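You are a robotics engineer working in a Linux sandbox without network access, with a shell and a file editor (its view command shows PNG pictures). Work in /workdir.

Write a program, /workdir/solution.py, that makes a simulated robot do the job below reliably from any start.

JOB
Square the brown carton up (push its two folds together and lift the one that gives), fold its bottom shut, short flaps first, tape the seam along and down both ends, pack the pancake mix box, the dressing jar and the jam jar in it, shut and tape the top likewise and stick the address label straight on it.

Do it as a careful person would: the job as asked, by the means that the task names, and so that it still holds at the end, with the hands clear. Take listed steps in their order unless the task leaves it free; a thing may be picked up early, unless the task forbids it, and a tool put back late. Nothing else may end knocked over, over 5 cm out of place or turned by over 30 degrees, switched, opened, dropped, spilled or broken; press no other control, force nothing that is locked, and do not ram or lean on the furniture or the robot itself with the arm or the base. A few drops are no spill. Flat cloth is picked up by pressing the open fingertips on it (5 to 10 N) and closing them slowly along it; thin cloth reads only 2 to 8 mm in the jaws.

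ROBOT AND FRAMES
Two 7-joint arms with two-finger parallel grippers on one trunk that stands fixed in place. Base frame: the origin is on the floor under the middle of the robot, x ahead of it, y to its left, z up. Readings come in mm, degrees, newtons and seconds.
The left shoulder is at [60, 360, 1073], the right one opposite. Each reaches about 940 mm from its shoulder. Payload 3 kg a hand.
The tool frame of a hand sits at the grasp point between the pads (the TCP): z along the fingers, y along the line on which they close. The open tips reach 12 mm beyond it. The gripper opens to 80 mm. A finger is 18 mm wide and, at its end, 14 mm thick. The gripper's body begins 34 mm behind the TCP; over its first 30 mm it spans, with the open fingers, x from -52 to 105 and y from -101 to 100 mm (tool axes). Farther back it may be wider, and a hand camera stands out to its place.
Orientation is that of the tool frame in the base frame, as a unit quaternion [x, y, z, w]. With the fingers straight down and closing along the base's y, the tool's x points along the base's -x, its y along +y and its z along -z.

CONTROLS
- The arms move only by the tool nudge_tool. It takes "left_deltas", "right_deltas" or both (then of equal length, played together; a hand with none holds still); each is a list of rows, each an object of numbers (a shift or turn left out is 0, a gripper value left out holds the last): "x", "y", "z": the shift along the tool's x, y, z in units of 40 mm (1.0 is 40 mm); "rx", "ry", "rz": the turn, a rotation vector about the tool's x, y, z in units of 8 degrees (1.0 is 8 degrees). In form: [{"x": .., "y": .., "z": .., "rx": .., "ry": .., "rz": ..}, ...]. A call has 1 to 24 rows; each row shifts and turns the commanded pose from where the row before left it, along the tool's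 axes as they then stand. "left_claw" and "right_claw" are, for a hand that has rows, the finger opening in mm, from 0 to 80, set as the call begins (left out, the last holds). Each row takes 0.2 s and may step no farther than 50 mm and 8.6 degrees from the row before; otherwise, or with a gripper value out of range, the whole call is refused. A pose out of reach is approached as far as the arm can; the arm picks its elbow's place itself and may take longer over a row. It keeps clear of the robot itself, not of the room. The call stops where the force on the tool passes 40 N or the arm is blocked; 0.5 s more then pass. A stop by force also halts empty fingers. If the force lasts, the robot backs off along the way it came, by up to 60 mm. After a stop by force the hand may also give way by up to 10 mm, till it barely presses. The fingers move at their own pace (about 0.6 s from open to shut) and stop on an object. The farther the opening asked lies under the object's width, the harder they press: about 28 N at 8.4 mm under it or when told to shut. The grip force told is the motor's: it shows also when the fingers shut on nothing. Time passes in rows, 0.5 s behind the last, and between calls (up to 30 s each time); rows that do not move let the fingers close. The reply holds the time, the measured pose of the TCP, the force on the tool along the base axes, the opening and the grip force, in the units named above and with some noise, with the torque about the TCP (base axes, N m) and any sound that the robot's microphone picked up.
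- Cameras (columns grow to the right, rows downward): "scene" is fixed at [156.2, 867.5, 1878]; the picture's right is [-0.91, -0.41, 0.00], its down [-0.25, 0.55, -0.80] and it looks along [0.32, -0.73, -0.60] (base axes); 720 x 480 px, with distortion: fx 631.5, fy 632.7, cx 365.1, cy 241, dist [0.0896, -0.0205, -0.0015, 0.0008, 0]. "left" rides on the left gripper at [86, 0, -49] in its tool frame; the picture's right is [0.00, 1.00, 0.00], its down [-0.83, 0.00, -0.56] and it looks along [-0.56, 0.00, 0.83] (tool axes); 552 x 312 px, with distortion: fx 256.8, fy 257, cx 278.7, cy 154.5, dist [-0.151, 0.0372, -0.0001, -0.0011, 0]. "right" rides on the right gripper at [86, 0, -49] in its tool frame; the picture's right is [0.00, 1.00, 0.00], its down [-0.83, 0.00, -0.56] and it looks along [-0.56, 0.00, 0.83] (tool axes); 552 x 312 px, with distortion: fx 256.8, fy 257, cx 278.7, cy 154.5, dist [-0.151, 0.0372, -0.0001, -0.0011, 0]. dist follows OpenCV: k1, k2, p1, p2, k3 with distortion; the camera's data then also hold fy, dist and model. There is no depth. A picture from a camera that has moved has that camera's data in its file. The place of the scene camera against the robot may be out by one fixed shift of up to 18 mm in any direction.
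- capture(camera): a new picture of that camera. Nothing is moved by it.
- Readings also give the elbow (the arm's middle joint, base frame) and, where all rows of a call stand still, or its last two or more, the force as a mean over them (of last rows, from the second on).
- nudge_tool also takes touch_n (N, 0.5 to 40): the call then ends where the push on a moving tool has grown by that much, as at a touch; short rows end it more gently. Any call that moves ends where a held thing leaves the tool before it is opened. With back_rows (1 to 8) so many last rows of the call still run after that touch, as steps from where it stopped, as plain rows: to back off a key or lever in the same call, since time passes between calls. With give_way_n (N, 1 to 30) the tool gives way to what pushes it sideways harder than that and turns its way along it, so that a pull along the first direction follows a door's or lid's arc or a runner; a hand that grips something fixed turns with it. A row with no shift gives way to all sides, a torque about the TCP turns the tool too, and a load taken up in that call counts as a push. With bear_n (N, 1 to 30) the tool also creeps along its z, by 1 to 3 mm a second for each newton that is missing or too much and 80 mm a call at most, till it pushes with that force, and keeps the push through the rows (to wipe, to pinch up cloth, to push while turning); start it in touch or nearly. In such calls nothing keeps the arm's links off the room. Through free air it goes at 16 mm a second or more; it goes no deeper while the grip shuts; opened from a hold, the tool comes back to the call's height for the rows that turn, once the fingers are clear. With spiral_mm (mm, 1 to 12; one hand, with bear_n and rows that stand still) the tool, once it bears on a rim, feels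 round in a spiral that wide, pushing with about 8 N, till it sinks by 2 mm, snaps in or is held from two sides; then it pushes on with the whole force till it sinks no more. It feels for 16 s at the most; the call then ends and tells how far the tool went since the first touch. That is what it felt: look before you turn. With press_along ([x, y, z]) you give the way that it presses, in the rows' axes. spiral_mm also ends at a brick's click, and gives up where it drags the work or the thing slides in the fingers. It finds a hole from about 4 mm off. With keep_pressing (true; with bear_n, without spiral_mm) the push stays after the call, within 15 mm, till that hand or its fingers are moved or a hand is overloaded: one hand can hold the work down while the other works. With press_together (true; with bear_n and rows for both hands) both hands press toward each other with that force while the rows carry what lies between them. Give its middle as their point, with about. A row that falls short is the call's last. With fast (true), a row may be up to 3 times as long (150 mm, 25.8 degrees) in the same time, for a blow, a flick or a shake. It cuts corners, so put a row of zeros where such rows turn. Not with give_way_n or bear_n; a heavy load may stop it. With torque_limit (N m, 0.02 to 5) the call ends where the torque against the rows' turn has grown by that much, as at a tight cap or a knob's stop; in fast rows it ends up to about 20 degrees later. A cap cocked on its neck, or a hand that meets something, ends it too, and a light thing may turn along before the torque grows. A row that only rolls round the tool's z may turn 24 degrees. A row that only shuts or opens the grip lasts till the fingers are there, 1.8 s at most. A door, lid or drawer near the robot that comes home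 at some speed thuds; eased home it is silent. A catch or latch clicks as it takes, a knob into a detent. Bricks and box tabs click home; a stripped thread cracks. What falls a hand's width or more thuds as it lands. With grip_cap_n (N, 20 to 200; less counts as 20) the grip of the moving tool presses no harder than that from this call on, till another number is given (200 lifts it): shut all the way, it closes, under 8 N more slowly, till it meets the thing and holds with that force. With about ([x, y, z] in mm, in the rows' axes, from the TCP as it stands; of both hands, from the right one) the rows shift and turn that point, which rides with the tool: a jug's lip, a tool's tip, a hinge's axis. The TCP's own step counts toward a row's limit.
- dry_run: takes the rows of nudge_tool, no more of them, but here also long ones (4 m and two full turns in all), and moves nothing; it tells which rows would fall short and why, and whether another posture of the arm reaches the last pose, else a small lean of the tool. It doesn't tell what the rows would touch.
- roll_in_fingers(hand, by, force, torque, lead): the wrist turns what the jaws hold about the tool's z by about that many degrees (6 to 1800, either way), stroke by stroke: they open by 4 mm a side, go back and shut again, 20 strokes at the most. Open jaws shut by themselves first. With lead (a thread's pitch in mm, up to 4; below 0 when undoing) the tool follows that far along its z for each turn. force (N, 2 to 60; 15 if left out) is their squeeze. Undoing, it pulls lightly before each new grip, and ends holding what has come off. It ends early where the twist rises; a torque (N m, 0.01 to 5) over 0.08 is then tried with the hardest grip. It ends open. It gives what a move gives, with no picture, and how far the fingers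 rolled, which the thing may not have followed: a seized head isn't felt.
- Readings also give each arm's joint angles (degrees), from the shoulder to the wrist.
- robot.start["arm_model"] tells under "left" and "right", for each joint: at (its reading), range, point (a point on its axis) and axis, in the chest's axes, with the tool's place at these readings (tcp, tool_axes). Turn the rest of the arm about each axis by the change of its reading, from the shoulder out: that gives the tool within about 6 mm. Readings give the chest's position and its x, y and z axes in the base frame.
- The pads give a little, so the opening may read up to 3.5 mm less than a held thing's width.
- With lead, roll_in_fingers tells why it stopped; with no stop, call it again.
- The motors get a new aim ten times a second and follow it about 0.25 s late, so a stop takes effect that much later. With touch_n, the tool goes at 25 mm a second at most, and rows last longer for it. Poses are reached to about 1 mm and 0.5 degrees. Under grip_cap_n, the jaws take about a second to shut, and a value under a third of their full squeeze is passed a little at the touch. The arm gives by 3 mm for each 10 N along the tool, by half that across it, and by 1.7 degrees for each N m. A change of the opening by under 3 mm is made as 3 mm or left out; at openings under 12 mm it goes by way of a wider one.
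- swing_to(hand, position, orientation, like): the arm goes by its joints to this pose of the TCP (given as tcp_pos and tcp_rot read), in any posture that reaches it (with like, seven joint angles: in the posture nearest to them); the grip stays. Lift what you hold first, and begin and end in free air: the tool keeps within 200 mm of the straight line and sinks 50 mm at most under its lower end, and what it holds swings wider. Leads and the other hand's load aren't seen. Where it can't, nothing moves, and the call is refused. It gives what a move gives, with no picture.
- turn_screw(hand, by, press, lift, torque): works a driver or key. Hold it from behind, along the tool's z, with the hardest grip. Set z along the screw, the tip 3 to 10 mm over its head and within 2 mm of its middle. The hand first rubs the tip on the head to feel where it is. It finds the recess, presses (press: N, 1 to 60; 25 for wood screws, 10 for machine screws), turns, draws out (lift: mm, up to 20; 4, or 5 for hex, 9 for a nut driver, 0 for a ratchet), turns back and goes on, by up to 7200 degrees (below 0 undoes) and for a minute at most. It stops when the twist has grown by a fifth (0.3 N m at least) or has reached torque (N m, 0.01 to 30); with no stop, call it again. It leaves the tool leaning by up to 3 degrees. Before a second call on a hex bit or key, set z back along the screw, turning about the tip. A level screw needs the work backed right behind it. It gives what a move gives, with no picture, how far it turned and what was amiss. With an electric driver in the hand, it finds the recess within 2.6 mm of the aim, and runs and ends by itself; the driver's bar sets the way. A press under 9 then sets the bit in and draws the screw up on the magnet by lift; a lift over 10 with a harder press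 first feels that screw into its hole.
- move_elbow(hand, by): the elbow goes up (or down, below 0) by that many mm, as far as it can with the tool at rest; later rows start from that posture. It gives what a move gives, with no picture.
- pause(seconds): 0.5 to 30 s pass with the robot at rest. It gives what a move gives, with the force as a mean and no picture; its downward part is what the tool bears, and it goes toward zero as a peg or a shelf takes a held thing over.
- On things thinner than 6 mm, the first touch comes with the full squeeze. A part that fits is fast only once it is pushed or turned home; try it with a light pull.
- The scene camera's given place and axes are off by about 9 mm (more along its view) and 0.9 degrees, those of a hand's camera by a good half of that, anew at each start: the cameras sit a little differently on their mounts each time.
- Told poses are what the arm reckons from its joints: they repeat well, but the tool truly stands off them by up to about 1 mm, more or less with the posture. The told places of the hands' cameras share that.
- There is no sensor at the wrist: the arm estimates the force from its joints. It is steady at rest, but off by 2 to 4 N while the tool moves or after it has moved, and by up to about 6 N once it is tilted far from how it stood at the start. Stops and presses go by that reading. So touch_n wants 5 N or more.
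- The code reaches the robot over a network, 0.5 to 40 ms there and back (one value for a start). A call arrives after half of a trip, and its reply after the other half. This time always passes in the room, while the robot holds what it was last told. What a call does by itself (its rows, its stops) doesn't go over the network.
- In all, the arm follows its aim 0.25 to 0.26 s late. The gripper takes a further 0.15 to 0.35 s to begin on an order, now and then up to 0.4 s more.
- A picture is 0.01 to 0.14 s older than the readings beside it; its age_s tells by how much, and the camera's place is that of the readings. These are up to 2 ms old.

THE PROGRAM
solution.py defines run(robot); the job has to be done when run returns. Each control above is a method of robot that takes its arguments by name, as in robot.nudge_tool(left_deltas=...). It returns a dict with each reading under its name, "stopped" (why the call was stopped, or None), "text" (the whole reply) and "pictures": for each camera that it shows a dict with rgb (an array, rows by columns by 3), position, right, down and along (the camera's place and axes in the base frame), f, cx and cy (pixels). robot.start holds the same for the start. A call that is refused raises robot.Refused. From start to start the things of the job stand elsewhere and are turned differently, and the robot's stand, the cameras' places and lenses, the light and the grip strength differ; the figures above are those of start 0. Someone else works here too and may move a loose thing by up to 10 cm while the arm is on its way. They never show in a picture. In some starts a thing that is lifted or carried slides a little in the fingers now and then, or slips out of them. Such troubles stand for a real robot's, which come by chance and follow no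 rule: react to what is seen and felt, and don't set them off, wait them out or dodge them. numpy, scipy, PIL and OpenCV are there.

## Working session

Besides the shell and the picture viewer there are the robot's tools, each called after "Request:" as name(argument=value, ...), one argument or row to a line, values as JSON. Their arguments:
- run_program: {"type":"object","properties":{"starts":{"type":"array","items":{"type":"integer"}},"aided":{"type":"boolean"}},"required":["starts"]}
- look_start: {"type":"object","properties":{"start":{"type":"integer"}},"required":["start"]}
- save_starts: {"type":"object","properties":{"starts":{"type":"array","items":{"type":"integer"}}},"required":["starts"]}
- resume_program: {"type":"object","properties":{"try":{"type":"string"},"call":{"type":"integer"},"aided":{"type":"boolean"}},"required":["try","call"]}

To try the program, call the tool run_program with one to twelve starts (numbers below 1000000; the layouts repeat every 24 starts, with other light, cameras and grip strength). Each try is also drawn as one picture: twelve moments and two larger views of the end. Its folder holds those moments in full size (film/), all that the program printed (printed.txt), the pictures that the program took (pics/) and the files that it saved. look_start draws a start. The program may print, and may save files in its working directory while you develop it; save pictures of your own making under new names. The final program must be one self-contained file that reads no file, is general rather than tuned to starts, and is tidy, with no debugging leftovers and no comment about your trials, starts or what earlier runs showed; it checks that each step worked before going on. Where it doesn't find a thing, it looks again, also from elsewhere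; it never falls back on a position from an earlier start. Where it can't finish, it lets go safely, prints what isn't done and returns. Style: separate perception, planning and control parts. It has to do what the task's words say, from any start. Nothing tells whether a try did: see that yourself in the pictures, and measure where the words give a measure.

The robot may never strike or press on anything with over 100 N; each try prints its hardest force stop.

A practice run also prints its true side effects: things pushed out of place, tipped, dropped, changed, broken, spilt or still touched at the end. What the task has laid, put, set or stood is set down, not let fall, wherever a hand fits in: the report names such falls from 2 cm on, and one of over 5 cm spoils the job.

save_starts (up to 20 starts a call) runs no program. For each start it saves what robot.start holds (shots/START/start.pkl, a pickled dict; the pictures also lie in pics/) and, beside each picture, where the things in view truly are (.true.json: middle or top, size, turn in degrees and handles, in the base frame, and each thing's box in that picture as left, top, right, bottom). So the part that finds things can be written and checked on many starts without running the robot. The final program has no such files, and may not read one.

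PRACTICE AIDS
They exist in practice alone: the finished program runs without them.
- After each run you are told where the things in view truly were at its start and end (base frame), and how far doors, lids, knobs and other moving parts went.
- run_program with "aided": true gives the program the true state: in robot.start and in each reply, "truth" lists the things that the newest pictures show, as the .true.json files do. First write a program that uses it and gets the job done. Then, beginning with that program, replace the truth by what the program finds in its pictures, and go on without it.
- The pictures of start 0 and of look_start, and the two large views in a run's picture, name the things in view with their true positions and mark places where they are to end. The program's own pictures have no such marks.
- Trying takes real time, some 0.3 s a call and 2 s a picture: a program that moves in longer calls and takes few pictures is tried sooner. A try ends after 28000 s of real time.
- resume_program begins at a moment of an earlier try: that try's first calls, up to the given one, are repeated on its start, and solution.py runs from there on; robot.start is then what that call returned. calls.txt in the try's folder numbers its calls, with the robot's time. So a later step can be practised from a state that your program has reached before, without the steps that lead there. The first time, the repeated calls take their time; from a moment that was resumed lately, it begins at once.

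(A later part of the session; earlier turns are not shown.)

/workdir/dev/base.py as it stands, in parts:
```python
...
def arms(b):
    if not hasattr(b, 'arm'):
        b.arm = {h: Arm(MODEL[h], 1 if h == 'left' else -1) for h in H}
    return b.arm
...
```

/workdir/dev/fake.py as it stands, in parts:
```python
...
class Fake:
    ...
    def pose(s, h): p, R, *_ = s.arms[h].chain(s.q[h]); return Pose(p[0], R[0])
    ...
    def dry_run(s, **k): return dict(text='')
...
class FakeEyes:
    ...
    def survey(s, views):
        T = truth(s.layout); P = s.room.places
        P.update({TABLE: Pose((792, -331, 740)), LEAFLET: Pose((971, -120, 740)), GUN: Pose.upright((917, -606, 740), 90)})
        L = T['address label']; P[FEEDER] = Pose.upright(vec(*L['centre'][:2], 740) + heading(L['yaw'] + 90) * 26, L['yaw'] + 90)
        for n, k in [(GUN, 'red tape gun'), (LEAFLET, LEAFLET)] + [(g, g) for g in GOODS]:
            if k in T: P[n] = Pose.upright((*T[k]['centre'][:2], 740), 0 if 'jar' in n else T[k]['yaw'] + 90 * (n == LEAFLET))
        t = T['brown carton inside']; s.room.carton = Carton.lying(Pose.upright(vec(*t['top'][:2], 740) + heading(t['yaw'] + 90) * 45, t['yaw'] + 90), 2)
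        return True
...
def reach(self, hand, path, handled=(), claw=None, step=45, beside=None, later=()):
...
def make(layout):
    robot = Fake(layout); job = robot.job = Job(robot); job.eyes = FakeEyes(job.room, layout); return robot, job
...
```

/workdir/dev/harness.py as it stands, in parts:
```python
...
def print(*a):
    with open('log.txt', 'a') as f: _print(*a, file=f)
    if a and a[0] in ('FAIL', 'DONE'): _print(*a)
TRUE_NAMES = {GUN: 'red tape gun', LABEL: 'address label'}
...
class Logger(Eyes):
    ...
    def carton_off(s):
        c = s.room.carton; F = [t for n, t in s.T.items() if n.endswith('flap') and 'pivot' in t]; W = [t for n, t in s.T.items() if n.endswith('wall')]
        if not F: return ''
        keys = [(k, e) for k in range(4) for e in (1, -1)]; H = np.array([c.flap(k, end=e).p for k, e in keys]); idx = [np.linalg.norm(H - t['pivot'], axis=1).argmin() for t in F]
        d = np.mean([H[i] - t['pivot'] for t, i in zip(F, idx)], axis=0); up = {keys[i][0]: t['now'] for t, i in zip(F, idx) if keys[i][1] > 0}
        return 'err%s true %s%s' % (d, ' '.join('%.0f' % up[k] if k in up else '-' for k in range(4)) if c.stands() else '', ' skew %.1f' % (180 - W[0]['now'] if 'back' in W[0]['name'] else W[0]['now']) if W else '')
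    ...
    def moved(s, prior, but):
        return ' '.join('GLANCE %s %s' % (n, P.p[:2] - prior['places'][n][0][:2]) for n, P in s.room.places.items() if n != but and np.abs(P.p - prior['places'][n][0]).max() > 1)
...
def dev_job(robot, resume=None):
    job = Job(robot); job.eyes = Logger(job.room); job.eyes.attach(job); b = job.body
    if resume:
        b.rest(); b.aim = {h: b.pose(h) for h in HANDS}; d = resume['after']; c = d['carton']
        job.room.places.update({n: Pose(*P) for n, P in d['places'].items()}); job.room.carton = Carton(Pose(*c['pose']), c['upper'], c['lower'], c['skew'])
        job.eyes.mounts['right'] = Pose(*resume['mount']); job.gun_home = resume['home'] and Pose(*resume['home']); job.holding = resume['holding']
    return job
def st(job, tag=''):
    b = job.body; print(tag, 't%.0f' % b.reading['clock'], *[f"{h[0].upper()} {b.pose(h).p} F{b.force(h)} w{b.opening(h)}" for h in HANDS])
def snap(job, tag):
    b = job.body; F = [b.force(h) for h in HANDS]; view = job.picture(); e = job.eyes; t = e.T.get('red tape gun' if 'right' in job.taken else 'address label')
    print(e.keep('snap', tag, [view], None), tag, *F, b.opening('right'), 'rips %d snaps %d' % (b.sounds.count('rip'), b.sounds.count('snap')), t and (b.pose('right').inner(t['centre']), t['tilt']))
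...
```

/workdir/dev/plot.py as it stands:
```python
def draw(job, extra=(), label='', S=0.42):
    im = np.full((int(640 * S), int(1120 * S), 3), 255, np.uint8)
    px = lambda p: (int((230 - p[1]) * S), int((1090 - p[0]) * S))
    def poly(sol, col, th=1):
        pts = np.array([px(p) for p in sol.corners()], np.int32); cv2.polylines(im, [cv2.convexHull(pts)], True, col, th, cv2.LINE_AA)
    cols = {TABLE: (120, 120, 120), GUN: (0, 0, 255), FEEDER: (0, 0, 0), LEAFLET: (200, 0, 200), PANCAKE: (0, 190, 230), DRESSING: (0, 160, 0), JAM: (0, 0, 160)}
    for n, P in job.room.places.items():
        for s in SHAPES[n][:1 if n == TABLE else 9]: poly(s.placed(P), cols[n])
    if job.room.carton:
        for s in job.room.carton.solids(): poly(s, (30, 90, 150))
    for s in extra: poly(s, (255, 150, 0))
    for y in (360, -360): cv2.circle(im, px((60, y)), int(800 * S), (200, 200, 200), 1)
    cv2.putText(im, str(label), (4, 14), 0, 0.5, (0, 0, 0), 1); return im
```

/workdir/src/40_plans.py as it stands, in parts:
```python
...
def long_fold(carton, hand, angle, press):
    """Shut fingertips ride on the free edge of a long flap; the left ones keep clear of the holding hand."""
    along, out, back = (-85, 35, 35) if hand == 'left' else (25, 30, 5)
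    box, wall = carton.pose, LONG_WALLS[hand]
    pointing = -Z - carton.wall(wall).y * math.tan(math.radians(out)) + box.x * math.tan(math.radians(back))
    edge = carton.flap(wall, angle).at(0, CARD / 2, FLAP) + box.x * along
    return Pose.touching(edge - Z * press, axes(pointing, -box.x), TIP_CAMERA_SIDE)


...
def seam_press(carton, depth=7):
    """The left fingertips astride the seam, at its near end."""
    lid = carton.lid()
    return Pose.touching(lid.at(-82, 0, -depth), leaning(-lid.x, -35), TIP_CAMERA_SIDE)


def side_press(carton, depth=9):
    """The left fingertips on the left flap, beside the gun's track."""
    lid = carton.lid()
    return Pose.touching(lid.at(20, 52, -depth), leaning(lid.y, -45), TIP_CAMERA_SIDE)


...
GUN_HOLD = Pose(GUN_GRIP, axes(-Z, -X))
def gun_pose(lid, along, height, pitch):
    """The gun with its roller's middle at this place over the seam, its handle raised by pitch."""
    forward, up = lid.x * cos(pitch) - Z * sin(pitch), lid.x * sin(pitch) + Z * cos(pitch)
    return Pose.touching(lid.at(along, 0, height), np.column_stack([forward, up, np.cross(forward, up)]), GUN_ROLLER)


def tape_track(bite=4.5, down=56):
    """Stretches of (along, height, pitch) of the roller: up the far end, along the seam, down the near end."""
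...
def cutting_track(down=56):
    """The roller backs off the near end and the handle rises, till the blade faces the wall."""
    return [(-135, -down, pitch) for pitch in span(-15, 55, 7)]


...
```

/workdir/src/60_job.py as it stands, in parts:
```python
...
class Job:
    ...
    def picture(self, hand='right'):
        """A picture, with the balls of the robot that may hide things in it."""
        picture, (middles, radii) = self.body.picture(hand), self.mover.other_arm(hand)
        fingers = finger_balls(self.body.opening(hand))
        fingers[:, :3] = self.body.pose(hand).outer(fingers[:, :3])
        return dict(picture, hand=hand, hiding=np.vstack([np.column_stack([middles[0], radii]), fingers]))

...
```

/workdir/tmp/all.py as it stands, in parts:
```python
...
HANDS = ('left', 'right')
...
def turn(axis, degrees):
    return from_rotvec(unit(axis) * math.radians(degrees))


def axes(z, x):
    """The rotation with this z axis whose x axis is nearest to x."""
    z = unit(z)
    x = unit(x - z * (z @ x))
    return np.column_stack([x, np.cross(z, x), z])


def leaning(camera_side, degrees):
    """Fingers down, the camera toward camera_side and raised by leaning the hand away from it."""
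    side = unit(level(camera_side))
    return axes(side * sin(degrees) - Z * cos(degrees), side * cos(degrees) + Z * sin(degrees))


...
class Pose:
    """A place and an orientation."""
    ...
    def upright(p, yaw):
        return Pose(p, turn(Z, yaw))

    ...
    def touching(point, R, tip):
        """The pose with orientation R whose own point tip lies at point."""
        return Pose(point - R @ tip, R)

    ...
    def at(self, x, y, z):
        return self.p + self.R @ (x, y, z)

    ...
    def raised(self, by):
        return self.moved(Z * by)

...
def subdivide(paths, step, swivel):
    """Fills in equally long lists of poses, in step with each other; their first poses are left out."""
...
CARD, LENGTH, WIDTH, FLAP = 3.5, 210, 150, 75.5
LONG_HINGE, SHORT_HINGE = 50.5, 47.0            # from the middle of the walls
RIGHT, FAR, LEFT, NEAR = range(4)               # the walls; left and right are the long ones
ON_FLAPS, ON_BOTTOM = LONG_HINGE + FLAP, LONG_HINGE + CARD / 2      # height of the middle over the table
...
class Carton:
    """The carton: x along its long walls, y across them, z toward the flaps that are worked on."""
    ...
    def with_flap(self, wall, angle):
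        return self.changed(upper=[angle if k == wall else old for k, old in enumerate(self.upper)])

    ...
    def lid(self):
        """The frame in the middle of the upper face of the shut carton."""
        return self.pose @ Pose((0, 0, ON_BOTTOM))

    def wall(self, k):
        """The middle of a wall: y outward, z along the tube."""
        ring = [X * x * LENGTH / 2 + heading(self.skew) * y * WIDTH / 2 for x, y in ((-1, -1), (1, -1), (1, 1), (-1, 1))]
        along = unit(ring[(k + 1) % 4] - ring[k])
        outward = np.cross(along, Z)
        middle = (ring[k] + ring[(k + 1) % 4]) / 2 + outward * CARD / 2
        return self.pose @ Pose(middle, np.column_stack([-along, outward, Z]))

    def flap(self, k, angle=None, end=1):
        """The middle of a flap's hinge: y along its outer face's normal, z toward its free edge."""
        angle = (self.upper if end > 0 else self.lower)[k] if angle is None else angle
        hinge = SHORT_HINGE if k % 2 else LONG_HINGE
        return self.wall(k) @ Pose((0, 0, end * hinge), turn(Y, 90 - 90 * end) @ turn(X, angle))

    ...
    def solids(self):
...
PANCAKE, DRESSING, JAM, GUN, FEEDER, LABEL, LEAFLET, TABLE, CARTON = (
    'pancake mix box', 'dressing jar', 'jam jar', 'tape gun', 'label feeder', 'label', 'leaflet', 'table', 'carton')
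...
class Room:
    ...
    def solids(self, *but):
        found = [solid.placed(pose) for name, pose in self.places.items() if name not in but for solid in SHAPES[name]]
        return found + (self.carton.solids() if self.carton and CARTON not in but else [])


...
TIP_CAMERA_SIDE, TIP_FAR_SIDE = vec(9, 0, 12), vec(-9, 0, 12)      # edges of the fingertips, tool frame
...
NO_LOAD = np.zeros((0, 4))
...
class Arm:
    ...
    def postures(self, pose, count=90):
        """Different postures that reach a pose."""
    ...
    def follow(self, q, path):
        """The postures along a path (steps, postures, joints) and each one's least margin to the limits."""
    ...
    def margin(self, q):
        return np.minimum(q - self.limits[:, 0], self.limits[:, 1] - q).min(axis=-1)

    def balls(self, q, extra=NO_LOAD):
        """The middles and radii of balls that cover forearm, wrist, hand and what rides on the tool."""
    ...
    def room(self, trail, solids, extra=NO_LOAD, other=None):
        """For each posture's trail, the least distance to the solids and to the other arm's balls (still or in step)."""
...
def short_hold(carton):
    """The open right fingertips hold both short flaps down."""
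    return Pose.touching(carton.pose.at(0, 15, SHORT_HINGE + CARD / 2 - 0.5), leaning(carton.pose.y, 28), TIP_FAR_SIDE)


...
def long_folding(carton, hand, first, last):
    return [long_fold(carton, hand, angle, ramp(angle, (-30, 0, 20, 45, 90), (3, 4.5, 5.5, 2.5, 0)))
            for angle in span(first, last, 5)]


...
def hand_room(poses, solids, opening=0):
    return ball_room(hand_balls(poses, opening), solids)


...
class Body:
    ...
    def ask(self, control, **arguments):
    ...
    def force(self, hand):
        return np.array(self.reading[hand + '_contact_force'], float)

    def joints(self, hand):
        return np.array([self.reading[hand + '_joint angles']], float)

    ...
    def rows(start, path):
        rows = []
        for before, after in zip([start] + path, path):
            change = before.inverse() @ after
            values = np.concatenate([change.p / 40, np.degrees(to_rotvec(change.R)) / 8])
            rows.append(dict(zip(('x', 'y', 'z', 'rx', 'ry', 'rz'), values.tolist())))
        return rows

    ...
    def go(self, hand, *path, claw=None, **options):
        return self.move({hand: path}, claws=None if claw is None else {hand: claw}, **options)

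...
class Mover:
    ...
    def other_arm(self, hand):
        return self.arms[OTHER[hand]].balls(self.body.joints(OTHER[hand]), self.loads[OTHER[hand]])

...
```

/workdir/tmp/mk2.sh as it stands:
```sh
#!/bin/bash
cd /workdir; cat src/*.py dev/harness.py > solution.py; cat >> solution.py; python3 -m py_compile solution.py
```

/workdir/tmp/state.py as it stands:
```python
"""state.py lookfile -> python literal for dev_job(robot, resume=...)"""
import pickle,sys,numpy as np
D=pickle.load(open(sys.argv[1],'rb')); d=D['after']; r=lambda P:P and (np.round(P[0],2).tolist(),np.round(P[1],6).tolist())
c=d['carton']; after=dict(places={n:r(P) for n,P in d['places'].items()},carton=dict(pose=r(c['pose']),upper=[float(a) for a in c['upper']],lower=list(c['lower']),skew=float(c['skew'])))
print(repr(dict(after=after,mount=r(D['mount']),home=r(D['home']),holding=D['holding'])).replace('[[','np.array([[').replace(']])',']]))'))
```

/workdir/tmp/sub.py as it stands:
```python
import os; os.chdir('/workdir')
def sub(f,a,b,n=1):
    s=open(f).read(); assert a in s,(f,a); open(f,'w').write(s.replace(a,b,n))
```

```bash
cd /workdir; python3 - <<'E'
exec(open('/workdir/tmp/sub.py').read())
sub('dev/harness.py', "if a and a[0] in ('FAIL', 'DONE')", "if a and str(a[0]) in ('FAIL', 'DONE')")
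sub('dev/harness.py', "def snap(job, tag):", """def chk(job, tag=''):
    b = job.body; F = [b.force(h) for h in HANDS]; b.picture('scene'); print('   ', tag, job.eyes.carton_off(), *F)
def snap(job, tag):""")
E
S=$(python3 tmp/state.py runs/068_start15/look014.pkl); tmp/mk2.sh <<E
def run(robot):
    job = dev_job(robot, resume=$S); body = job.body; carton = job.room.carton; mover = job.mover
    hold = short_hold(carton); chk(job, 'start')
    mover.reach('right', [hold.raised(90), hold], (CARTON,), 80)
    for up in (55, 45, 40, 35, 30, 25, 20, 10, 0):
        body.go('right', hold.raised(up), step=5); chk(job, up)
    job.room.carton = carton.with_flap(FAR, 90).with_flap(NEAR, 90)
    fold = long_folding(carton, 'left', carton.upper[LEFT], 45)
    above = [fold[0].raised(20).moved(carton.pose.y * 60), fold[0].raised(20), fold[0].raised(9)]
    mover.reach('left', above + fold, (CARTON,), 0)
    body.go('left', *above[1:], step=10); body.go('left', fold[0], step=2); chk(job, 'touch')
    st(job); print(body.joints('left'), body.joints('right'))
    L = job.mover.arms['left']
    tr, m = L.follow(body.joints('left'), fold)
    for k in range(len(tr)): print(tr[k, 0], L.room(tr[k:k+1], [], NO_LOAD, job.mover.other_arm('left')))
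    print(robot.dry_run(left_deltas=body.rows(body.aim['left'], fold))['text'])
    print(body.ask('nudge_tool', left_deltas=body.rows(body.aim['left'], subdivide([[body.aim['left']] + fold], 5, 8)[0]))['text'][:700])
    chk(job)
E
```

```text
(no output)
```

Request:
resume_program(
  try="068_start15",
  call=141,
  aided=true,
)

```text
start 15: the program ran to its end; ended at 379 s after 31 calls; force stops 0; side effects: food carton left bottom is still touched; food carton back bottom is still touched; food carton right bottom is still touched; picture: runs/073_start15/film.png
truly, at the start (base frame, mm): brown carton middle [679.0, -294.0, 742.0], turned -80.0 degrees; pancake mix box middle [665.0, 43.0, 761.0], turned 87.0 degrees; brown carton inside top [635.0, -302.0, 818.0], turned -80.0 degrees; dressing jar middle [762.0, 36.0, 772.0], turned 27.0 degrees; jam jar middle [787.0, -50.0, 772.0], turned 74.0 degrees; address label middle [693.0, -642.0, 815.0], turned -106.0 degrees; brown carton back bottom flap middle [616.0, -457.0, 751.0], turned to 0.0 degrees (shut 90.0, open 0.0); brown carton right bottom flap middle [625.0, -486.0, 744.0], turned to -0.0 degrees (shut 90.0, open 0.0); brown carton front bottom flap middle [591.0, -309.0, 742.0], turned to 0.0 degrees (shut 90.0, open 0.0); brown carton left bottom flap middle [590.0, -279.0, 748.0], turned to 0.0 degrees (shut 90.0, open 0.0); brown carton back wall middle [703.0, -442.0, 751.0], turned to 178.0 degrees (shut 90.0, open 0.0); label feeder middle [718.0, -649.0, 777.0], turned -106.0 degrees; brown carton left wall middle [674.0, -265.0, 748.0], turned to 2.0 degrees (shut 90.0, open 0.0); leaflet middle [931.0, -157.0, 885.0], turned -94.0 degrees; brown carton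 back top flap middle [791.0, -428.0, 751.0], turned to 0.0 degrees (shut 90.0, open 0.0)
truly, at the end (base frame, mm): brown carton middle [623.0, -282.0, 866.0], turned -5.0 degrees; pancake mix box middle [589.0, 34.0, 761.0], turned 87.0 degrees; brown carton inside top [630.0, -205.0, 911.0], turned -5.0 degrees; dressing jar middle [762.0, 36.0, 772.0], turned 27.0 degrees; jam jar middle [787.0, -50.0, 772.0], turned 74.0 degrees; address label middle [693.0, -642.0, 815.0], turned -106.0 degrees; brown carton back bottom flap middle [642.0, -137.0, 955.0], turned to 10.8 degrees (shut 90.0, open 0.0); brown carton right bottom flap middle [702.0, -210.0, 914.0], turned to 88.7 degrees (shut 90.0, open 0.0); brown carton left bottom flap middle [564.0, -201.0, 914.0], turned to 88.8 degrees (shut 90.0, open 0.0); brown carton back wall middle [643.0, -129.0, 866.0], turned to 92.6 degrees (shut 90.0, open 0.0); brown carton right wall middle [740.0, -215.0, 866.0], turned to 87.4 degrees (shut 90.0, open 0.0); brown carton left wall middle [527.0, -197.0, 866.0], turned to 87.4 degrees (shut 90.0, open 0.0); brown carton back top flap middle [643.0, -130.0, 778.0], turned to 0.5 degrees (shut 90.0, open 0.0); brown carton right top flap middle [740.0, -215.0, 782.0], turned to -0.0 degrees (shut 90.0, open 0.0); brown carton front top flap middle [623.0, -281.0, 778.0], turned to 1.2 degrees (shut 90.0, open 0.0); brown carton left top flap middle [527.0, -197.0, 781.0], turned to 0.0 degrees (shut 90.0, open 0.0)
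truly, parts that move: brown carton back bottom flap turns from 90 (shut) to 0 (open) degrees: 0 at the start, -7.1 to 10.8 on the way, 10.8 at the end; brown carton right bottom flap turns from 90 (shut) to 0 (open) degrees: -0 at the start, -0 to 111.7 on the way, 88.7 at the end; brown carton front bottom flap turns from 90 (shut) to 0 (open) degrees: 0 at the start, -2.1 to 0.3 on the way, -1.5 at the end; brown carton left bottom flap turns from 90 (shut) to 0 (open) degrees: 0 at the start, 0 to 109.8 on the way, 88.8 at the end; brown carton back wall turns from 90 (shut) to 0 (open) degrees: 178 at the start, 45.6 to 178 on the way, 92.6 at the end; brown carton left wall turns from 90 (shut) to 0 (open) degrees: 2 at the start, 2 to 134.4 on the way, 87.4 at the end; brown carton back top flap turns from 90 (shut) to 0 (open) degrees: 0 at the start, -0.5 to 1.4 on the way, 0.5 at the end; brown carton right wall turns from 90 (shut) to 0 (open) degrees: 134.4 at the start, 78.2 to 134.4 on the way, 87.4 at the end
```

```bash
cd /workdir; cat $(ls -d runs/073*)/log.txt | cut -c1-600 | grep -v "^truth"
```

```text
    start err[ 1.8 -1.1 -0.4] true -1 56 -1 55 skew 86.7 [ 0.5  0.5 -2. ] [1.1 1.6 0.5]
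    55 err[ 1.8 -1.2 -0.5] true -1 56 -1 55 skew 86.7 [ 1.9  1.1 -1.7] [-1.   0.5  1.9]
    45 err[ 1.8 -1.2 -0.5] true -1 56 -1 55 skew 86.7 [ 2.4  1.1 -1.6] [-1.1  0.5  0.3]
    40 err[ 2.1 -1.7 -0.5] true -1 57 -1 57 skew 86.6 [ 2.6  1.  -1.8] [-0.8 -0.2  3.4]
    35 err[ 4.1 -1.7 -0.5] true -1 61 -1 62 skew 86.4 [ 2.6  1.2 -1.9] [-0.8 -1.4  3.2]
    30 err[ 6.6 -1.9 -0.5] true -2 64 -1 66 skew 86.6 [ 2.7  1.7 -1.6] [-2.1 -0.5  3. ]
    25 err[ 8.1 -2.4 -0.5] true -2 67 -1 69 skew 86.8 [ 2.5  1.6 -1.4] [-0.6  0.4  3.4]
    20 err[ 9.1 -2.4 -0.5] true -2 70 -1 74 skew 87.0 [ 2.5  1.5 -1.3] [ 1.2 -1.   4.1]
    10 err[12.1 -2.2 -0.5] true -2 79 -1 81 skew 87.3 [ 2.6  1.5 -1.4] [0.3 0.3 4.4]
    0 err[13.  -3.1 -0.4] true -2 89 -1 89 skew 87.4 [ 2.3  1.4 -1.4] [-0.8 -1.2  4.8]
    touch err[13.3 -3.1 -0.4] true -2 89 -0 89 skew 87.4 [-1.7  1.7  5.5] [-0.9 -0.8  3. ]
 t377 L [ 577.  -111.7 1003.7] F[-1.7  1.7  5.5] w0.0 R [ 648.4 -189.8  931.2] F[-0.9 -0.8  3. ] w79.8
[[ 46.8  21.4   1.9 113.3  65.1   0.8 -12.1]] [[-36.2  28.2  49.9 119.4  10.3  35.   95.8]]
[ 46.8  21.4   1.9 113.3  65.1   0.8 -12.1] [18.7]
[ 47.8  22.4   1.3 112.7  64.1   0.6 -10.7] [15.4]
[ 48.9  23.    0.6 112.1  63.    0.6  -9.3] [11.3]
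[ 49.8  23.6  -0.  111.4  62.2   0.5  -8. ] [7.8]
[ 50.7  24.4  -0.6 110.7  61.4   0.4  -6.9] [5.1]
[ 51.5  25.1  -1.1 110.   60.8   0.4  -5.8] [2.9]
[ 52.3  25.8  -1.7 109.3  60.2   0.3  -4.8] [1.2]
[ 53.   26.5  -2.1 108.6  59.7   0.2  -4. ] [0.5]
[ 53.5  27.3  -2.4 107.9  59.4   0.1  -3.3] [0.6]
[ 54.   28.1  -2.6 107.2  59.2  -0.1  -2.8] [1.7]
[ 54.3  28.9  -2.6 106.5  59.   -0.3  -2.4] [3.6]
left hand would fall short: row 5, 6, 7, 8, 9, 10, 11 (row 5: the arm would meet the other arm; short by 6.0 mm and 0.0 degrees; no clear posture reaches the last pose from here; it does with the tool turned by [-13.0, -3.0, -6.0] degrees about the base axes)
clock: 379.2
left_tcp_pos: [576.0, -126.7, 1002.5]
left_tcp_rot: [-0.035, 0.923, -0.303, 0.233]
left_contact_force: [1.3, 4.1, 5.8]
left_wrist_torque: [-0.43, 0.13, -0.31]
left_width: 0.0
left_grip_force: 21.9
left_joint angles: [49.4, 22.8, 0.0, 111.9, 62.3, 0.8, -8.2]
left_elbow: [189.1, 209.1, 1332.1]
left hand out of reach, approached as far as the arm can: row 8 (row 8: the arm would meet the other arm; short by 3.0 mm and 0.0 degrees)
right_tcp_pos: [648.4, -190.3, 931.2]
right_tcp_rot: [0.716, 0.655, 0.177, -0.163]
right_contact_force: [-1.1, -1.8, 3.2]
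right_wrist_torque: [-0.07, -0.25, -0.07]
right_width: 79.8
right_grip_force: 0.1
right_joint angles: [-36.2, 28.1, 49.9, 119.4, 10.3
     err[13.5 -2.2 -0.5] true -2 89 11 89 skew 87.4 [1.3 4.1 5.8] [-1.1 -1.8  3.2]
```

```bash
cd /workdir; cat dev/fake.py; cat tmp/pl.py tmp/fk.sh
```

```text
"""kinematic stand-in: python3 dev/fake.py layout [steps]"""
import sys, glob, pickle, json, time, traceback
exec(compile(''.join(open(f).read() for f in sorted(glob.glob('/workdir/src/*.py'))), '/workdir/tmp/all.py', 'exec'))
open('/workdir/tmp/all.py', 'w').write(''.join(open(f).read() for f in sorted(glob.glob('/workdir/src/*.py'))))
np.set_printoptions(precision=0, suppress=True, linewidth=200)
class Fake:
    class Refused(Exception): pass
    def __init__(s, layout):
        s.start = d = pickle.load(open(f'/workdir/shots/{layout}/start.pkl', 'rb'))
        chest = Pose(d['chest position'], np.array(d['chest axes'], float).T)
        s.arms = {h: Arm(d['arm_model'][h], chest) for h in HANDS}
        s.q = {h: np.array([d[h + '_joint angles']], float) for h in HANDS}; s.w = {h: 80. for h in HANDS}
        s.cmd = {h: s.pose(h) for h in HANDS}; s.t = 0; s.calls = 0; s.reset(); s.start.update(s.reply())
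    def reset(s): s.margin = {h: (99, 0) for h in HANDS}; s.gap = 999; s.room = {h: (999, '') for h in HANDS}; s.swings = 0
    def pose(s, h): p, R, *_ = s.arms[h].chain(s.q[h]); return Pose(p[0], R[0])
    def reply(s):
        r = dict(stopped=None, text='heard: snap', clock=s.t); s.calls += 1
        for h in HANDS:
            P = s.pose(h); v = to_rotvec(P.R); a = np.linalg.norm(v) + 1e-12
            r.update({h + '_tcp_pos': P.p, h + '_tcp_rot': [*(v / a * math.sin(a / 2)), math.cos(a / 2)], h + '_contact_force': [0, 0, 0], h + '_width': s.w[h], h + '_joint angles': s.q[h][0]})
        return r
    def watch(s):
        B = {h: s.arms[h].balls(s.q[h], s.job.mover.loads[h]) for h in HANDS}
        (a, ra), (b, rb) = B['left'], B['right']
        D = np.linalg.norm(a[0][:, None] - b[0][None], axis=2) - ra[:, None] - rb[None]
        if D.min() < s.gap: s.gap = D.min(); s.where = [f.lineno for f in traceback.extract_stack() if f.filename.endswith('all.py')][:2], [int(i) for i in np.unravel_index(D.argmin(), D.shape)]
        for h in HANDS:
            m = np.minimum(s.q[h] - s.arms[h].limits[:, 0], s.arms[h].limits[:, 1] - s.q[h])[0]; s.margin[h] = min(s.margin[h], (round(m.min()), int(m.argmin()) + 1))
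            n = 6 + len(HAND_BALLS)
            for name, P in s.job.room.places.items():
                s.room[h] = min(s.room[h], (round(float(clearance(B[h][0][0][:n], [x.placed(P) for x in SHAPES[name]], B[h][1][:n]))), name[:5]))
    def nudge_tool(s, **k):
        hs = [h for h in HANDS if h + '_deltas' in k]
        for h in hs: s.w[h] = k.get(h + '_claw', s.w[h])
        for i in range(len(k[hs[0] + '_deltas'])):
            for h in hs:
                r = k[h + '_deltas'][i]; g = lambda n: r.get(n, 0)
                s.cmd[h] = s.cmd[h] @ Pose(vec(g('x'), g('y'), g('z')) * 40, from_rotvec(np.radians(vec(g('rx'), g('ry'), g('rz')) * 8)))
                for _ in range(3): s.q[h] = np.clip(s.arms[h].nearer(s.q[h], s.cmd[h])[0], s.arms[h].limits[:, 0] - [0, 0, 0, 6, 0, 0, 0], s.arms[h].limits[:, 1])
            s.t += 0.2
            if i % 2 == 0 or i == len(k[hs[0] + '_deltas']) - 1: s.watch()
        s.t += 0.6; return s.reply()
    def swing_to(s, hand, position, orientation, like):
        *ax, w = orientation; n = np.linalg.norm(ax) + 1e-12
        s.cmd[hand] = Pose(position, from_rotvec(np.array(ax) / n * 2 * math.atan2(n, w))); s.q[hand] = np.array([like]); s.t += 4; s.swings += 1; return s.reply()
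    def dry_run(s, **k): return dict(text='')
    def pause(s, seconds): s.t += seconds; return s.reply()
    def capture(s, camera): return dict(s.reply(), pictures={camera: {}})
def truth(layout):
    T = {}
    for f in glob.glob(f'/workdir/shots/{layout}/pics/*true.json') + glob.glob(f'/workdir/runs/005_start{layout}/truth.json') + glob.glob(f'/workdir/dev/truth{layout}.json'):
        d = json.load(open(f))
        for t in d if isinstance(d, list) else d['things']: T[t['name']] = t
    return T
class FakeEyes:
    def __init__(s, room, layout): s.room, s.layout = room, layout
    def survey(s, views):
        T = truth(s.layout); P = s.room.places
        P.update({TABLE: Pose((792, -331, 740)), LEAFLET: Pose((971, -120, 740)), GUN: Pose.upright((917, -606, 740), 90)})
        L = T['address label']; P[FEEDER] = Pose.upright(vec(*L['centre'][:2], 740) + heading(L['yaw'] + 90) * 26, L['yaw'] + 90)
        for n, k in [(GUN, 'red tape gun'), (LEAFLET, LEAFLET)] + [(g, g) for g in GOODS]:
            if k in T: P[n] = Pose.upright((*T[k]['centre'][:2], 740), 0 if 'jar' in n else T[k]['yaw'] + 90 * (n == LEAFLET))
        t = T['brown carton inside']; s.room.carton = Carton.lying(Pose.upright(vec(*t['top'][:2], 740) + heading(t['yaw'] + 90) * 45, t['yaw'] + 90), 2)
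        return True
    def calibrate(s, views): s.n = len(views)
    def locate(s, name, view): return True
    def inspect(s, view): return True
def expect(condition, complaint):
    if not condition and any(w in complaint for w in ('reach',)): raise Trouble(complaint)
def lab(*a): pass
snap = lab
def note(_, t): print('  trouble', t)
def why(job, hand, path, handled=(), extra=NO_LOAD, q=None):
    arm = job.mover.arms[hand]; q = arm.postures(path[0]) if q is None else q
    if not len(q): print('   no posture at', path[0].p); return
    trail, margin = arm.follow(q, path)
    for i in np.argsort(-margin)[:3]:
        tr = trail[:, i]; m = np.minimum(tr - arm.limits[:, 0], arm.limits[:, 1] - tr); k, j = np.unravel_index(m.argmin(), m.shape)
        mid, rad = arm.balls(tr, extra); out = []
        things = {n: [x.placed(P) for x in SHAPES[n]] for n, P in job.room.places.items()}; things[CARTON] = job.room.carton.solids()
        for n, S in things.items():
            if n in handled: continue
            d = np.min([(x.distance(mid) - rad)[:, :len(rad) - len(extra) * x.support] for x in S if not x.support or len(S) == 1] or [np.full((1, 1), 999)], axis=0) if n != TABLE else (S[0].distance(mid) - rad)[:, :len(rad) - len(extra)]
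            a, b = np.unravel_index(d.argmin(), d.shape)
            if d.min() < 15: out.append('%s %.0f step %d ball %d' % (n, d.min(), a, b))
        print('   q', q[i], 'arm %.0f' % arm.room(tr[:, None], [], extra, job.mover.other_arm(hand))[0], 'margin %.0f j%d at %d/%d' % (margin[i], j + 1, k, len(tr)), out)
_reach = Mover.reach
def reach(self, hand, path, handled=(), claw=None, step=45, beside=None, later=()):
    try: return _reach(self, hand, path, handled, claw, step, beside, later)
    except Trouble:
        job = self.body.robot.job; ex = np.vstack([self.loads[hand], finger_balls(self.body.opening(hand))])
        if len(path) > 1 or '-v' in sys.argv:
            print('  no way', hand, self.body.aim[hand].p, '->', path[0].p, 'other gap', len(self.arms[hand].postures(path[0])) and self.arms[hand].room(self.arms[hand].postures(path[0])[None], [], ex, self.other_arm(hand)).max(initial=-999)); why(job, hand, list(path), handled, ex); why(job, hand, list(path)[:1] * 2, (), ex)
            if '-v' in sys.argv:
                R = Routes(self.arms[hand], self.body.joints(hand), self.body.aim[hand], self.room.solids(), ex, self.other_arm(hand)); print('  from', R.q)
                for hgt in (1040,):
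                    lifted, hover = (pose.at_height(max(hgt, pose.p[2])) for pose in (R.start, path[0]))
                    for cr in R.direct(lifted, hover): why(job, hand, [R.start] + cr + list(path), (), ex, R.q)
        raise
Mover.reach = reach
def make(layout):
    robot = Fake(layout); job = robot.job = Job(robot); job.eyes = FakeEyes(job.room, layout); return robot, job
STEPS = 'survey square_up stand_up close return_gun turn_over open_out pack gather close return_gun label'.split()
_carry = Job.carry
def carry(job, name, plan):
    _carry(job, name, plan); job.body.robot.moves.append(name[0] + ('' if job.room.places[name].p[2] < 742 else '*'))
Job.carry = carry
_take = Job.take
def take(job, hand, name, grasp, width, claw):
    _take(job, hand, name, grasp, width, claw); job.body.robot.w[hand] = width
Job.take = take
def save(job, layout, k):
    r = job.body.robot; pk = lambda P: (P.p, P.R); c = job.room.carton
    pickle.dump((r.q, r.w, {h: pk(r.cmd[h]) for h in HANDS}, {n: pk(P) for n, P in job.room.places.items()}, c and (pk(c.pose), c.upper, c.lower, c.skew), job.gun_home and pk(job.gun_home), job.holding), open(f'/workdir/tmp/st/{layout}_{k}.pkl', 'wb'))
def load(layout, k):
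    r, job = make(layout); r.q, r.w, cmd, places, c, home, job.holding = pickle.load(open(f'/workdir/tmp/st/{layout}_{k}.pkl', 'rb'))
    r.cmd = {h: Pose(*cmd[h]) for h in HANDS}; job.body.aim = dict(r.cmd); job.body.reading.update(r.reply()); job.gun_home = home and Pose(*home); r.moves = []
    job.room.places.update({n: Pose(*P) for n, P in places.items()}); job.room.carton = c and Carton(Pose(*c[0]), *c[1:]); return r, job
if __name__ == '__main__':
    quiet = '-q' in sys.argv
    for arg in [a for a in sys.argv[1:] if a[0] != '-']:
        layout, first, last = ([int(a) for a in arg.split(':')] + [0, 99])[:3] if ':' not in arg else ([int(a) for a in arg.split(':')] * 1 + [int(arg.split(':')[1])])[:3]
        robot, job = load(layout, first) if first else make(layout)
        for k, name in list(enumerate(STEPS))[first:last + 1]:
            save(job, layout, k); layout_ = layout
            robot.reset(); t = time.time(); robot.moves = getattr(robot, 'moves', [])
            try: getattr(job, name)()
            except Trouble as e:
                print('%d:%d' % (layout, k), name, 'TROUBLE', e, [(f.name, f.lineno) for f in traceback.extract_tb(e.__traceback__)[1:]]); break
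            bad = min(m[0] for m in robot.margin.values()) < 10 or robot.gap < -2 or min(r[0] for r in robot.room.values()) < -1
            if bad or not quiet: print('%d:%d' % (layout, k), '%-9s t%4.0f n%3d cpu%3.0f swings %d gap %3.0f' % (name, robot.t, robot.calls, time.time() - t, robot.swings, robot.gap), *robot.margin.values(), *robot.room.values(), robot.where if robot.gap < 5 else '')
        print(layout, 'end', round(robot.t), robot.calls, *robot.moves)
import sys
A=[tuple(map(int,a.split(':'))) for a in sys.argv[1:]]
sys.argv=['x']; __name__='m'
exec(open('/workdir/dev/fake.py').read()); exec(open('/workdir/dev/plot.py').read())
ims=[]
for L,k in A:
    r,job=load(L,k); ims.append(draw(job,label='%d:%d'%(L,k)))
ims+=ims[:len(ims)%2]
cv2.imwrite('/workdir/tmp/pl.png',np.vstack([np.hstack(ims[i:i+2]) for i in range(0,len(ims),2)]))
#!/bin/bash
cd /workdir; export OMP_NUM_THREADS=1
L=(${@:-0 1 2 3 5 7 8 9 10 11 12 14 15 16 17 18 19 20 21 22 23}); n=${#L[@]}; h=$((n/2))
python3 dev/fake.py -q ${L[@]:0:$h} > tmp/f1.txt 2>&1 & python3 dev/fake.py -q ${L[@]:$h} > tmp/f2.txt 2>&1; wait
cat tmp/f1.txt tmp/f2.txt | cut -c1-220
```

```bash
cd /workdir; cat > tmp/s1.py <<'E'
import sys; sys.argv=['x']; __name__='m'
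exec(open('/workdir/dev/fake.py').read())
r,job=make(15); job.eyes.survey(0); L,R=job.mover.arms['left'],job.mover.arms['right']
def pair(qL,qR):
    (a,ra),(b,rb)=L.balls(qL),R.balls(qR)
    D=np.linalg.norm(a[:,None,:,None]-b[None,:,None],axis=-1)-ra[:,None]-rb[None]
    return D
def lf(carton, angle, press, along, out, back, tw, wall=LEFT):
    box=carton.pose
    pointing = -Z - carton.wall(wall).y * math.tan(math.radians(out)) + box.x * math.tan(math.radians(back))
    edge = carton.flap(wall, angle).at(0, CARD / 2, FLAP) + box.x * along
    return Pose.touching(edge - Z * press, axes(pointing, -box.x)@turn(Z,tw), TIP_CAMERA_SIDE)
if 1:
  for z in (ON_FLAPS,ON_BOTTOM):
   for yaw in (0,-6,6):
    c=Carton(Pose.upright((648,-215,740+z),yaw))
    hold=short_hold(c); qR=R.postures(hold); qR=qR[R.margin(qR)>10]
    for v in ((-85,35,35,0),(-90,35,42,0),(-90,42,42,0),(-90,30,45,0)):
        path=[lf(c,a,3,*v) for a in (0,15,30,45)]
        qL=L.postures(path[0]); tr,m=L.follow(qL,path); tr=tr[:,m>8]
        if not tr.shape[1]: print(z,yaw,v,'none'); continue
        D=np.min([pair(t,qR) for t in tr],axis=0); G=D.min(axis=(2,3)); i,j=np.unravel_index(G.argmax(),G.shape)
        print(z,yaw,v,'best %.0f'%G.max(),'median %.0f'%np.median(G), np.unravel_index(D[i,j].argmin(),D[i,j].shape)[0],np.unravel_index(D[i,j].argmin(),D[i,j].shape)[1], tr[0,i], qR[j], 'margin %.0f'%m.max())
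E
OMP_NUM_THREADS=1 python3 tmp/s1.py
```

```text
126.0 0 (-85, 35, 35, 0) best 5 median 1 6 0 [ 64.  23. -14. 113.  65.  -1.  -2.] [-25.  24.  37. 117.  21.  40.  83.] margin 51
126.0 0 (-90, 35, 42, 0) best 9 median 7 6 0 [-103.  -28.  154.  108.   92.   -4.  -23.] [ 72.  52. -76. 112.  82.  81.  55.] margin 44
126.0 0 (-90, 42, 42, 0) best 13 median 10 6 0 [ 62.  25. -12. 103. 124.  -2. -58.] [-16.  22.  28. 117.  27.  42.  80.] margin 45
126.0 0 (-90, 30, 45, 0) best 10 median 8 6 0 [-80. -39. 128. 110.  87.   2.  -7.] [-116.  -38.  117.  113.   70.   68.   57.] margin 35
126.0 -6 (-85, 35, 35, 0) best 5 median 1 6 1 [ 47.  22.   2. 113.  63.   1. -11.] [-16.  21.  28. 119.  28.  38.  84.] margin 54
126.0 -6 (-90, 35, 42, 0) best 9 median 7 6 0 [ 49.  24.   4. 106.  97.  -8. -43.] [-16.  21.  28. 119.  28.  38.  84.] margin 43
126.0 -6 (-90, 42, 42, 0) best 12 median 9 6 0 [ 40.  24.  11. 104. 116.  -2. -62.] [  3.  19.   8. 118.  38.  41.  78.] margin 48
126.0 -6 (-90, 30, 45, 0) best 10 median 8 6 0 [ 56.  27.  -1. 103. 101. -14. -47.] [-25.  23.  37. 119.  23.  36.  88.] margin 38
126.0 6 (-85, 35, 35, 0) best 4 median 1 6 0 [-92. -30. 141. 112.  73.   4.   5.] [-31.  27.  43. 116.  14.  43.  83.] margin 45
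126.0 6 (-90, 35, 42, 0) best 10 median 7 6 0 [-79. -39. 128. 110.  87.   3.  -0.] [ 66.  43. -67. 111.  72.  75.  52.] margin 40
126.0 6 (-90, 42, 42, 0) best 13 median 10 6 0 [ 32.  28.  27. 113.  61. -24.   0.] [ 66.  43. -67. 111.  72.  75.  52.] margin 38
126.0 6 (-90, 30, 45, 0) best 13 median 8 6 0 [102.  39. -53. 115.  57.  -2.  28.] [-116.  -40.  116.  111.   69.   72.   53.] margin 40
52.25 0 (-85, 35, 35, 0) best 3 median 2 6 0 [ 32.  33.  22. 114.  50. -16.   1.] [-111.  -60.  110.  112.   90.   80.   50.] margin 44
52.25 0 (-90, 35, 42, 0) best 11 median 8 6 0 [ 37.  34.  19. 116.  46. -25.   8.] [-111.  -60.  110.  112.   90.   80.   50.] margin 36
52.25 0 (-90, 42, 42, 0) best 13 median 9 6 0 [116.  84. -81. 115. 135.  48.  -8.] [-111.  -60.  110.  112.   90.   80.   50.] margin 34
52.25 0 (-90, 30, 45, 0) best 13 median 9 6 0 [ 58.  34.  -3. 113.  55. -22.   8.] [-119.  -47.  122.  112.   79.   67.   51.] margin 33
52.25 -6 (-85, 35, 35, 0) best 4 median 1 6 0 [ 15.  39.  42. 105.  79. -17. -42.] [-17.  31.  30. 119.  26.  29.  82.] margin 42
52.25 -6 (-90, 35, 42, 0) best 9 median 8 6 0 [ 22.  36.  32. 117.  39. -24.   2.] [ 69.  58. -69. 113.  91.  75.  55.] margin 41
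52.25 -6 (-90, 42, 42, 0) best 13 median 10 6 1 [ 54.  30.  -7. 103. 135.   7. -76.] [-17.  31.  30. 119.  26.  29.  82.] margin 36
52.25 -6 (-90, 30, 45, 0) best 11 median 8 6 0 [ 46.  32.   6. 118.  35. -23.  15.] [ 69.  58. -69. 113.  91.  75.  55.] margin 38
52.25 6 (-85, 35, 35, 0) best 5 median 1 6 0 [ 49.  32.   6. 112.  57. -15.   7.] [-113.  -60.  110.  110.   88.   82.   46.] margin 34
52.25 6 (-90, 35, 42, 0) best 13 median 7 6 0 [ 93.  45. -43. 103. 117.   1. -28.] [ 61.  49. -60. 110.  78.  71.  47.] margin 32
52.25 6 (-90, 42, 42, 0) best 14 median 9 6 0 [-77. -52. 122. 107. 129.  16. -27.] [ 61.  49. -60. 110.  78.  71.  47.] margin 35
52.25 6 (-90, 30, 45, 0) best 17 median 8 6 0 [ 84.  40. -31. 112.  60. -14.  21.] [ 61.  49. -60. 110.  78.  71.  47.] margin 30
```

```bash
cd /workdir; python3 - <<'E'
s=open('tmp/s1.py').read()
s=s[:s.index('if 1:')]+'''
for z in (ON_FLAPS,):
    c=Carton(Pose.upright((648,-215,740+z),0))
    for lean in (28,34):
      hold=Pose.touching(c.pose.at(0, 15, SHORT_HINGE + CARD / 2 - 0.5), leaning(c.pose.y, lean), TIP_FAR_SIDE); qR=R.postures(hold); qR=qR[R.margin(qR)>10]
      print('hold room', hand_room([hold],[c.solids()[k] for k in (1,7)],58))
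      for v in ((-85,35,35,20),(-85,35,35,-20),(-85,42,35,0),(-85,42,42,0),(-85,42,42,15),(-85,42,42,-15),(-85,50,42,0),(-85,25,42,0),(-85,25,42,20),(-85,25,42,-20)):
        path=[lf(c,a,3,*v) for a in (0,15,30,45)]
        qL=L.postures(path[0]); tr,m=L.follow(qL,path); tr=tr[:,m>8]
        D=np.min([pair(t,qR) for t in tr],axis=0); G=D.min(axis=(2,3)); i,j=np.unravel_index(G.argmax(),G.shape)
        print(lean,v,'best %.0f'%G.max(),'median %.0f'%np.median(G), *np.unravel_index(D[i,j].argmin(),D[i,j].shape),'margin %.0f'%m.max())
'''
open('tmp/s1.py','w').write(s)
E
OMP_NUM_THREADS=1 python3 tmp/s1.py
```

```text
hold room 5.958908533076283
28 (-85, 35, 35, 20) best 20 median 17 6 0 margin 41
28 (-85, 35, 35, -20) best 3 median -2 6 1 margin 41
28 (-85, 42, 35, 0) best 8 median 4 6 1 margin 47
28 (-85, 42, 42, 0) best 11 median 7 6 0 margin 45
28 (-85, 42, 42, 15) best 21 median 17 6 0 margin 42
28 (-85, 42, 42, -15) best 9 median 5 6 1 margin 42
28 (-85, 50, 42, 0) best 18 median 13 6 0 margin 39
28 (-85, 25, 42, 0) best 6 median 3 6 1 margin 42
28 (-85, 25, 42, 20) best 27 median 23 8 6 margin 44
28 (-85, 25, 42, -20) best -1 median -6 6 0 margin 40
hold room -0.12610794126031522
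34 (-85, 35, 35, 20) best 28 median 24 6 0 margin 41
34 (-85, 35, 35, -20) best 18 median 8 6 1 margin 41
34 (-85, 42, 35, 0) best 19 median 14 6 1 margin 47
34 (-85, 42, 42, 0) best 22 median 17 6 0 margin 45
34 (-85, 42, 42, 15) best 29 median 25 6 0 margin 42
34 (-85, 42, 42, -15) best 24 median 16 6 1 margin 42
34 (-85, 50, 42, 0) best 30 median 25 6 0 margin 39
34 (-85, 25, 42, 0) best 13 median 9 6 0 margin 42
34 (-85, 25, 42, 20) best 31 median 26 8 6 margin 44
34 (-85, 25, 42, -20) best 6 median 2 6 0 margin 40
```

```bash
cd /workdir; python3 - <<'E'
exec(open('/workdir/tmp/sub.py').read())
sub('src/40_plans.py', """    along, out, back = (-85, 35, 35) if hand == 'left' else (25, 30, 5)""", """    along, out, back, twist = (-85, 35, 35, 18) if hand == 'left' else (25, 30, 5, 0)""")
sub('src/40_plans.py', "axes(pointing, -box.x), TIP_CAMERA_SIDE)", "axes(pointing, -box.x) @ turn(Z, twist), TIP_CAMERA_SIDE)")
s=open('tmp/s1.py').read()
s=s[:s.index('for z in (ON')]+'''
def clear(tag, lp, rp, load=NO_LOAD):
    """lp: left path (only its last pose counts), rp: right path"""
    qL=L.postures(lp[0]); tl,ml=L.follow(qL,lp); tl=tl[-1][ml>8]
    qR=R.postures(rp[0]); tr,mr=R.follow(qR,rp); tr=tr[:,mr>8]
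    if not len(tl) or not tr.shape[1]: return '%s none %d %d'%(tag,len(tl),tr.shape[1])
    D=np.min([pair(tl,t) for t in tr],axis=0); G=D.min(axis=(2,3)); i,j=np.unravel_index(G.argmax(),G.shape)
    return '%s %.0f/%.0f/%.0f (%d,%d) m%.0f'%(tag,G.max(),np.median(G),G.max(axis=1).min(), *np.unravel_index(D[i,j].argmin(),D[i,j].shape), mr.max())
if 1:
 for z in (ON_FLAPS,ON_BOTTOM):
  for dx,dy,yaw in ((0,0,0),(-20,40,0),(0,-30,0),(30,0,0),(0,0,8),(0,0,-8)):
    c=Carton(Pose.upright((648+dx,-215+dy,740+z),yaw)); lid=c.lid()
    l90=long_folding(c,'left',0,90); rf=long_folding(c,'right',0,90)
    far, top, near = ([gun_pose(lid, *stop) @ GUN_HOLD for stop in track] for track in tape_track()); cut = [gun_pose(lid, *stop) @ GUN_HOLD for stop in cutting_track()]
    print(z,dx,dy,yaw, clear('rfold',l90,rf), clear('seam',l90+[seam_press(c)],rf[-1:]*2), clear('far',l90+[seam_press(c)],far+top[:5]), clear('side',l90+[seam_press(c),side_press(c)],top[4:]+near+cut),sep=' | ')
'''
open('tmp/s1.py','w').write(s)
E
OMP_NUM_THREADS=1 python3 tmp/s1.py
```

```text
126.0 | 0 | 0 | 0 | rfold 22/22/22 (7,20) m64 | seam 3/3/3 (18,20) m64 | far 55/55/55 (23,6) m37 | side 114/114/114 (18,18) m11
126.0 | -20 | 40 | 0 | rfold 22/22/22 (7,20) m61 | seam 3/3/3 (18,20) m60 | far 55/55/55 (23,6) m45 | side none 9 0
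126.0 | 0 | -30 | 0 | rfold 22/22/22 (7,20) m64 | seam 3/3/3 (18,20) m64 | far 55/55/55 (23,6) m36 | side 114/114/114 (18,18) m14
126.0 | 30 | 0 | 0 | rfold 22/22/22 (7,20) m70 | seam 3/3/3 (18,20) m70 | far 55/55/55 (23,6) m23 | side 114/114/114 (18,18) m16
126.0 | 0 | 0 | 8 | rfold 22/22/22 (7,20) m66 | seam 3/3/3 (18,20) m66 | far 55/55/55 (23,6) m25 | side 114/114/114 (18,18) m21
126.0 | 0 | 0 | -8 | rfold 22/22/22 (7,20) m60 | seam 3/3/3 (18,20) m61 | far 55/55/55 (23,6) m47 | side none 17 0
52.25 | 0 | 0 | 0 | rfold 22/22/22 (7,20) m63 | seam 3/3/3 (18,20) m64 | far 55/55/55 (23,6) m34 | side 114/114/114 (18,18) m16
52.25 | -20 | 40 | 0 | rfold 22/22/22 (7,20) m59 | seam 3/3/3 (18,20) m62 | far 55/55/55 (23,6) m42 | side 114/114/114 (18,18) m11
52.25 | 0 | -30 | 0 | rfold 22/22/22 (7,20) m63 | seam 3/3/3 (18,20) m64 | far 55/55/55 (23,6) m32 | side 114/114/114 (18,18) m18
52.25 | 30 | 0 | 0 | rfold 22/22/22 (7,20) m64 | seam 3/3/3 (18,20) m64 | far 55/55/55 (23,6) m19 | side 114/114/114 (18,18) m20
52.25 | 0 | 0 | 8 | rfold 22/22/22 (7,20) m66 | seam 3/3/3 (18,20) m66 | far 55/51/55 (23,6) m20 | side 114/114/114 (18,18) m25
52.25 | 0 | 0 | -8 | rfold 22/22/22 (7,20) m59 | seam 3/3/3 (18,20) m62 | far 55/55/55 (23,6) m44 | side 114/114/114 (18,18) m10
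```

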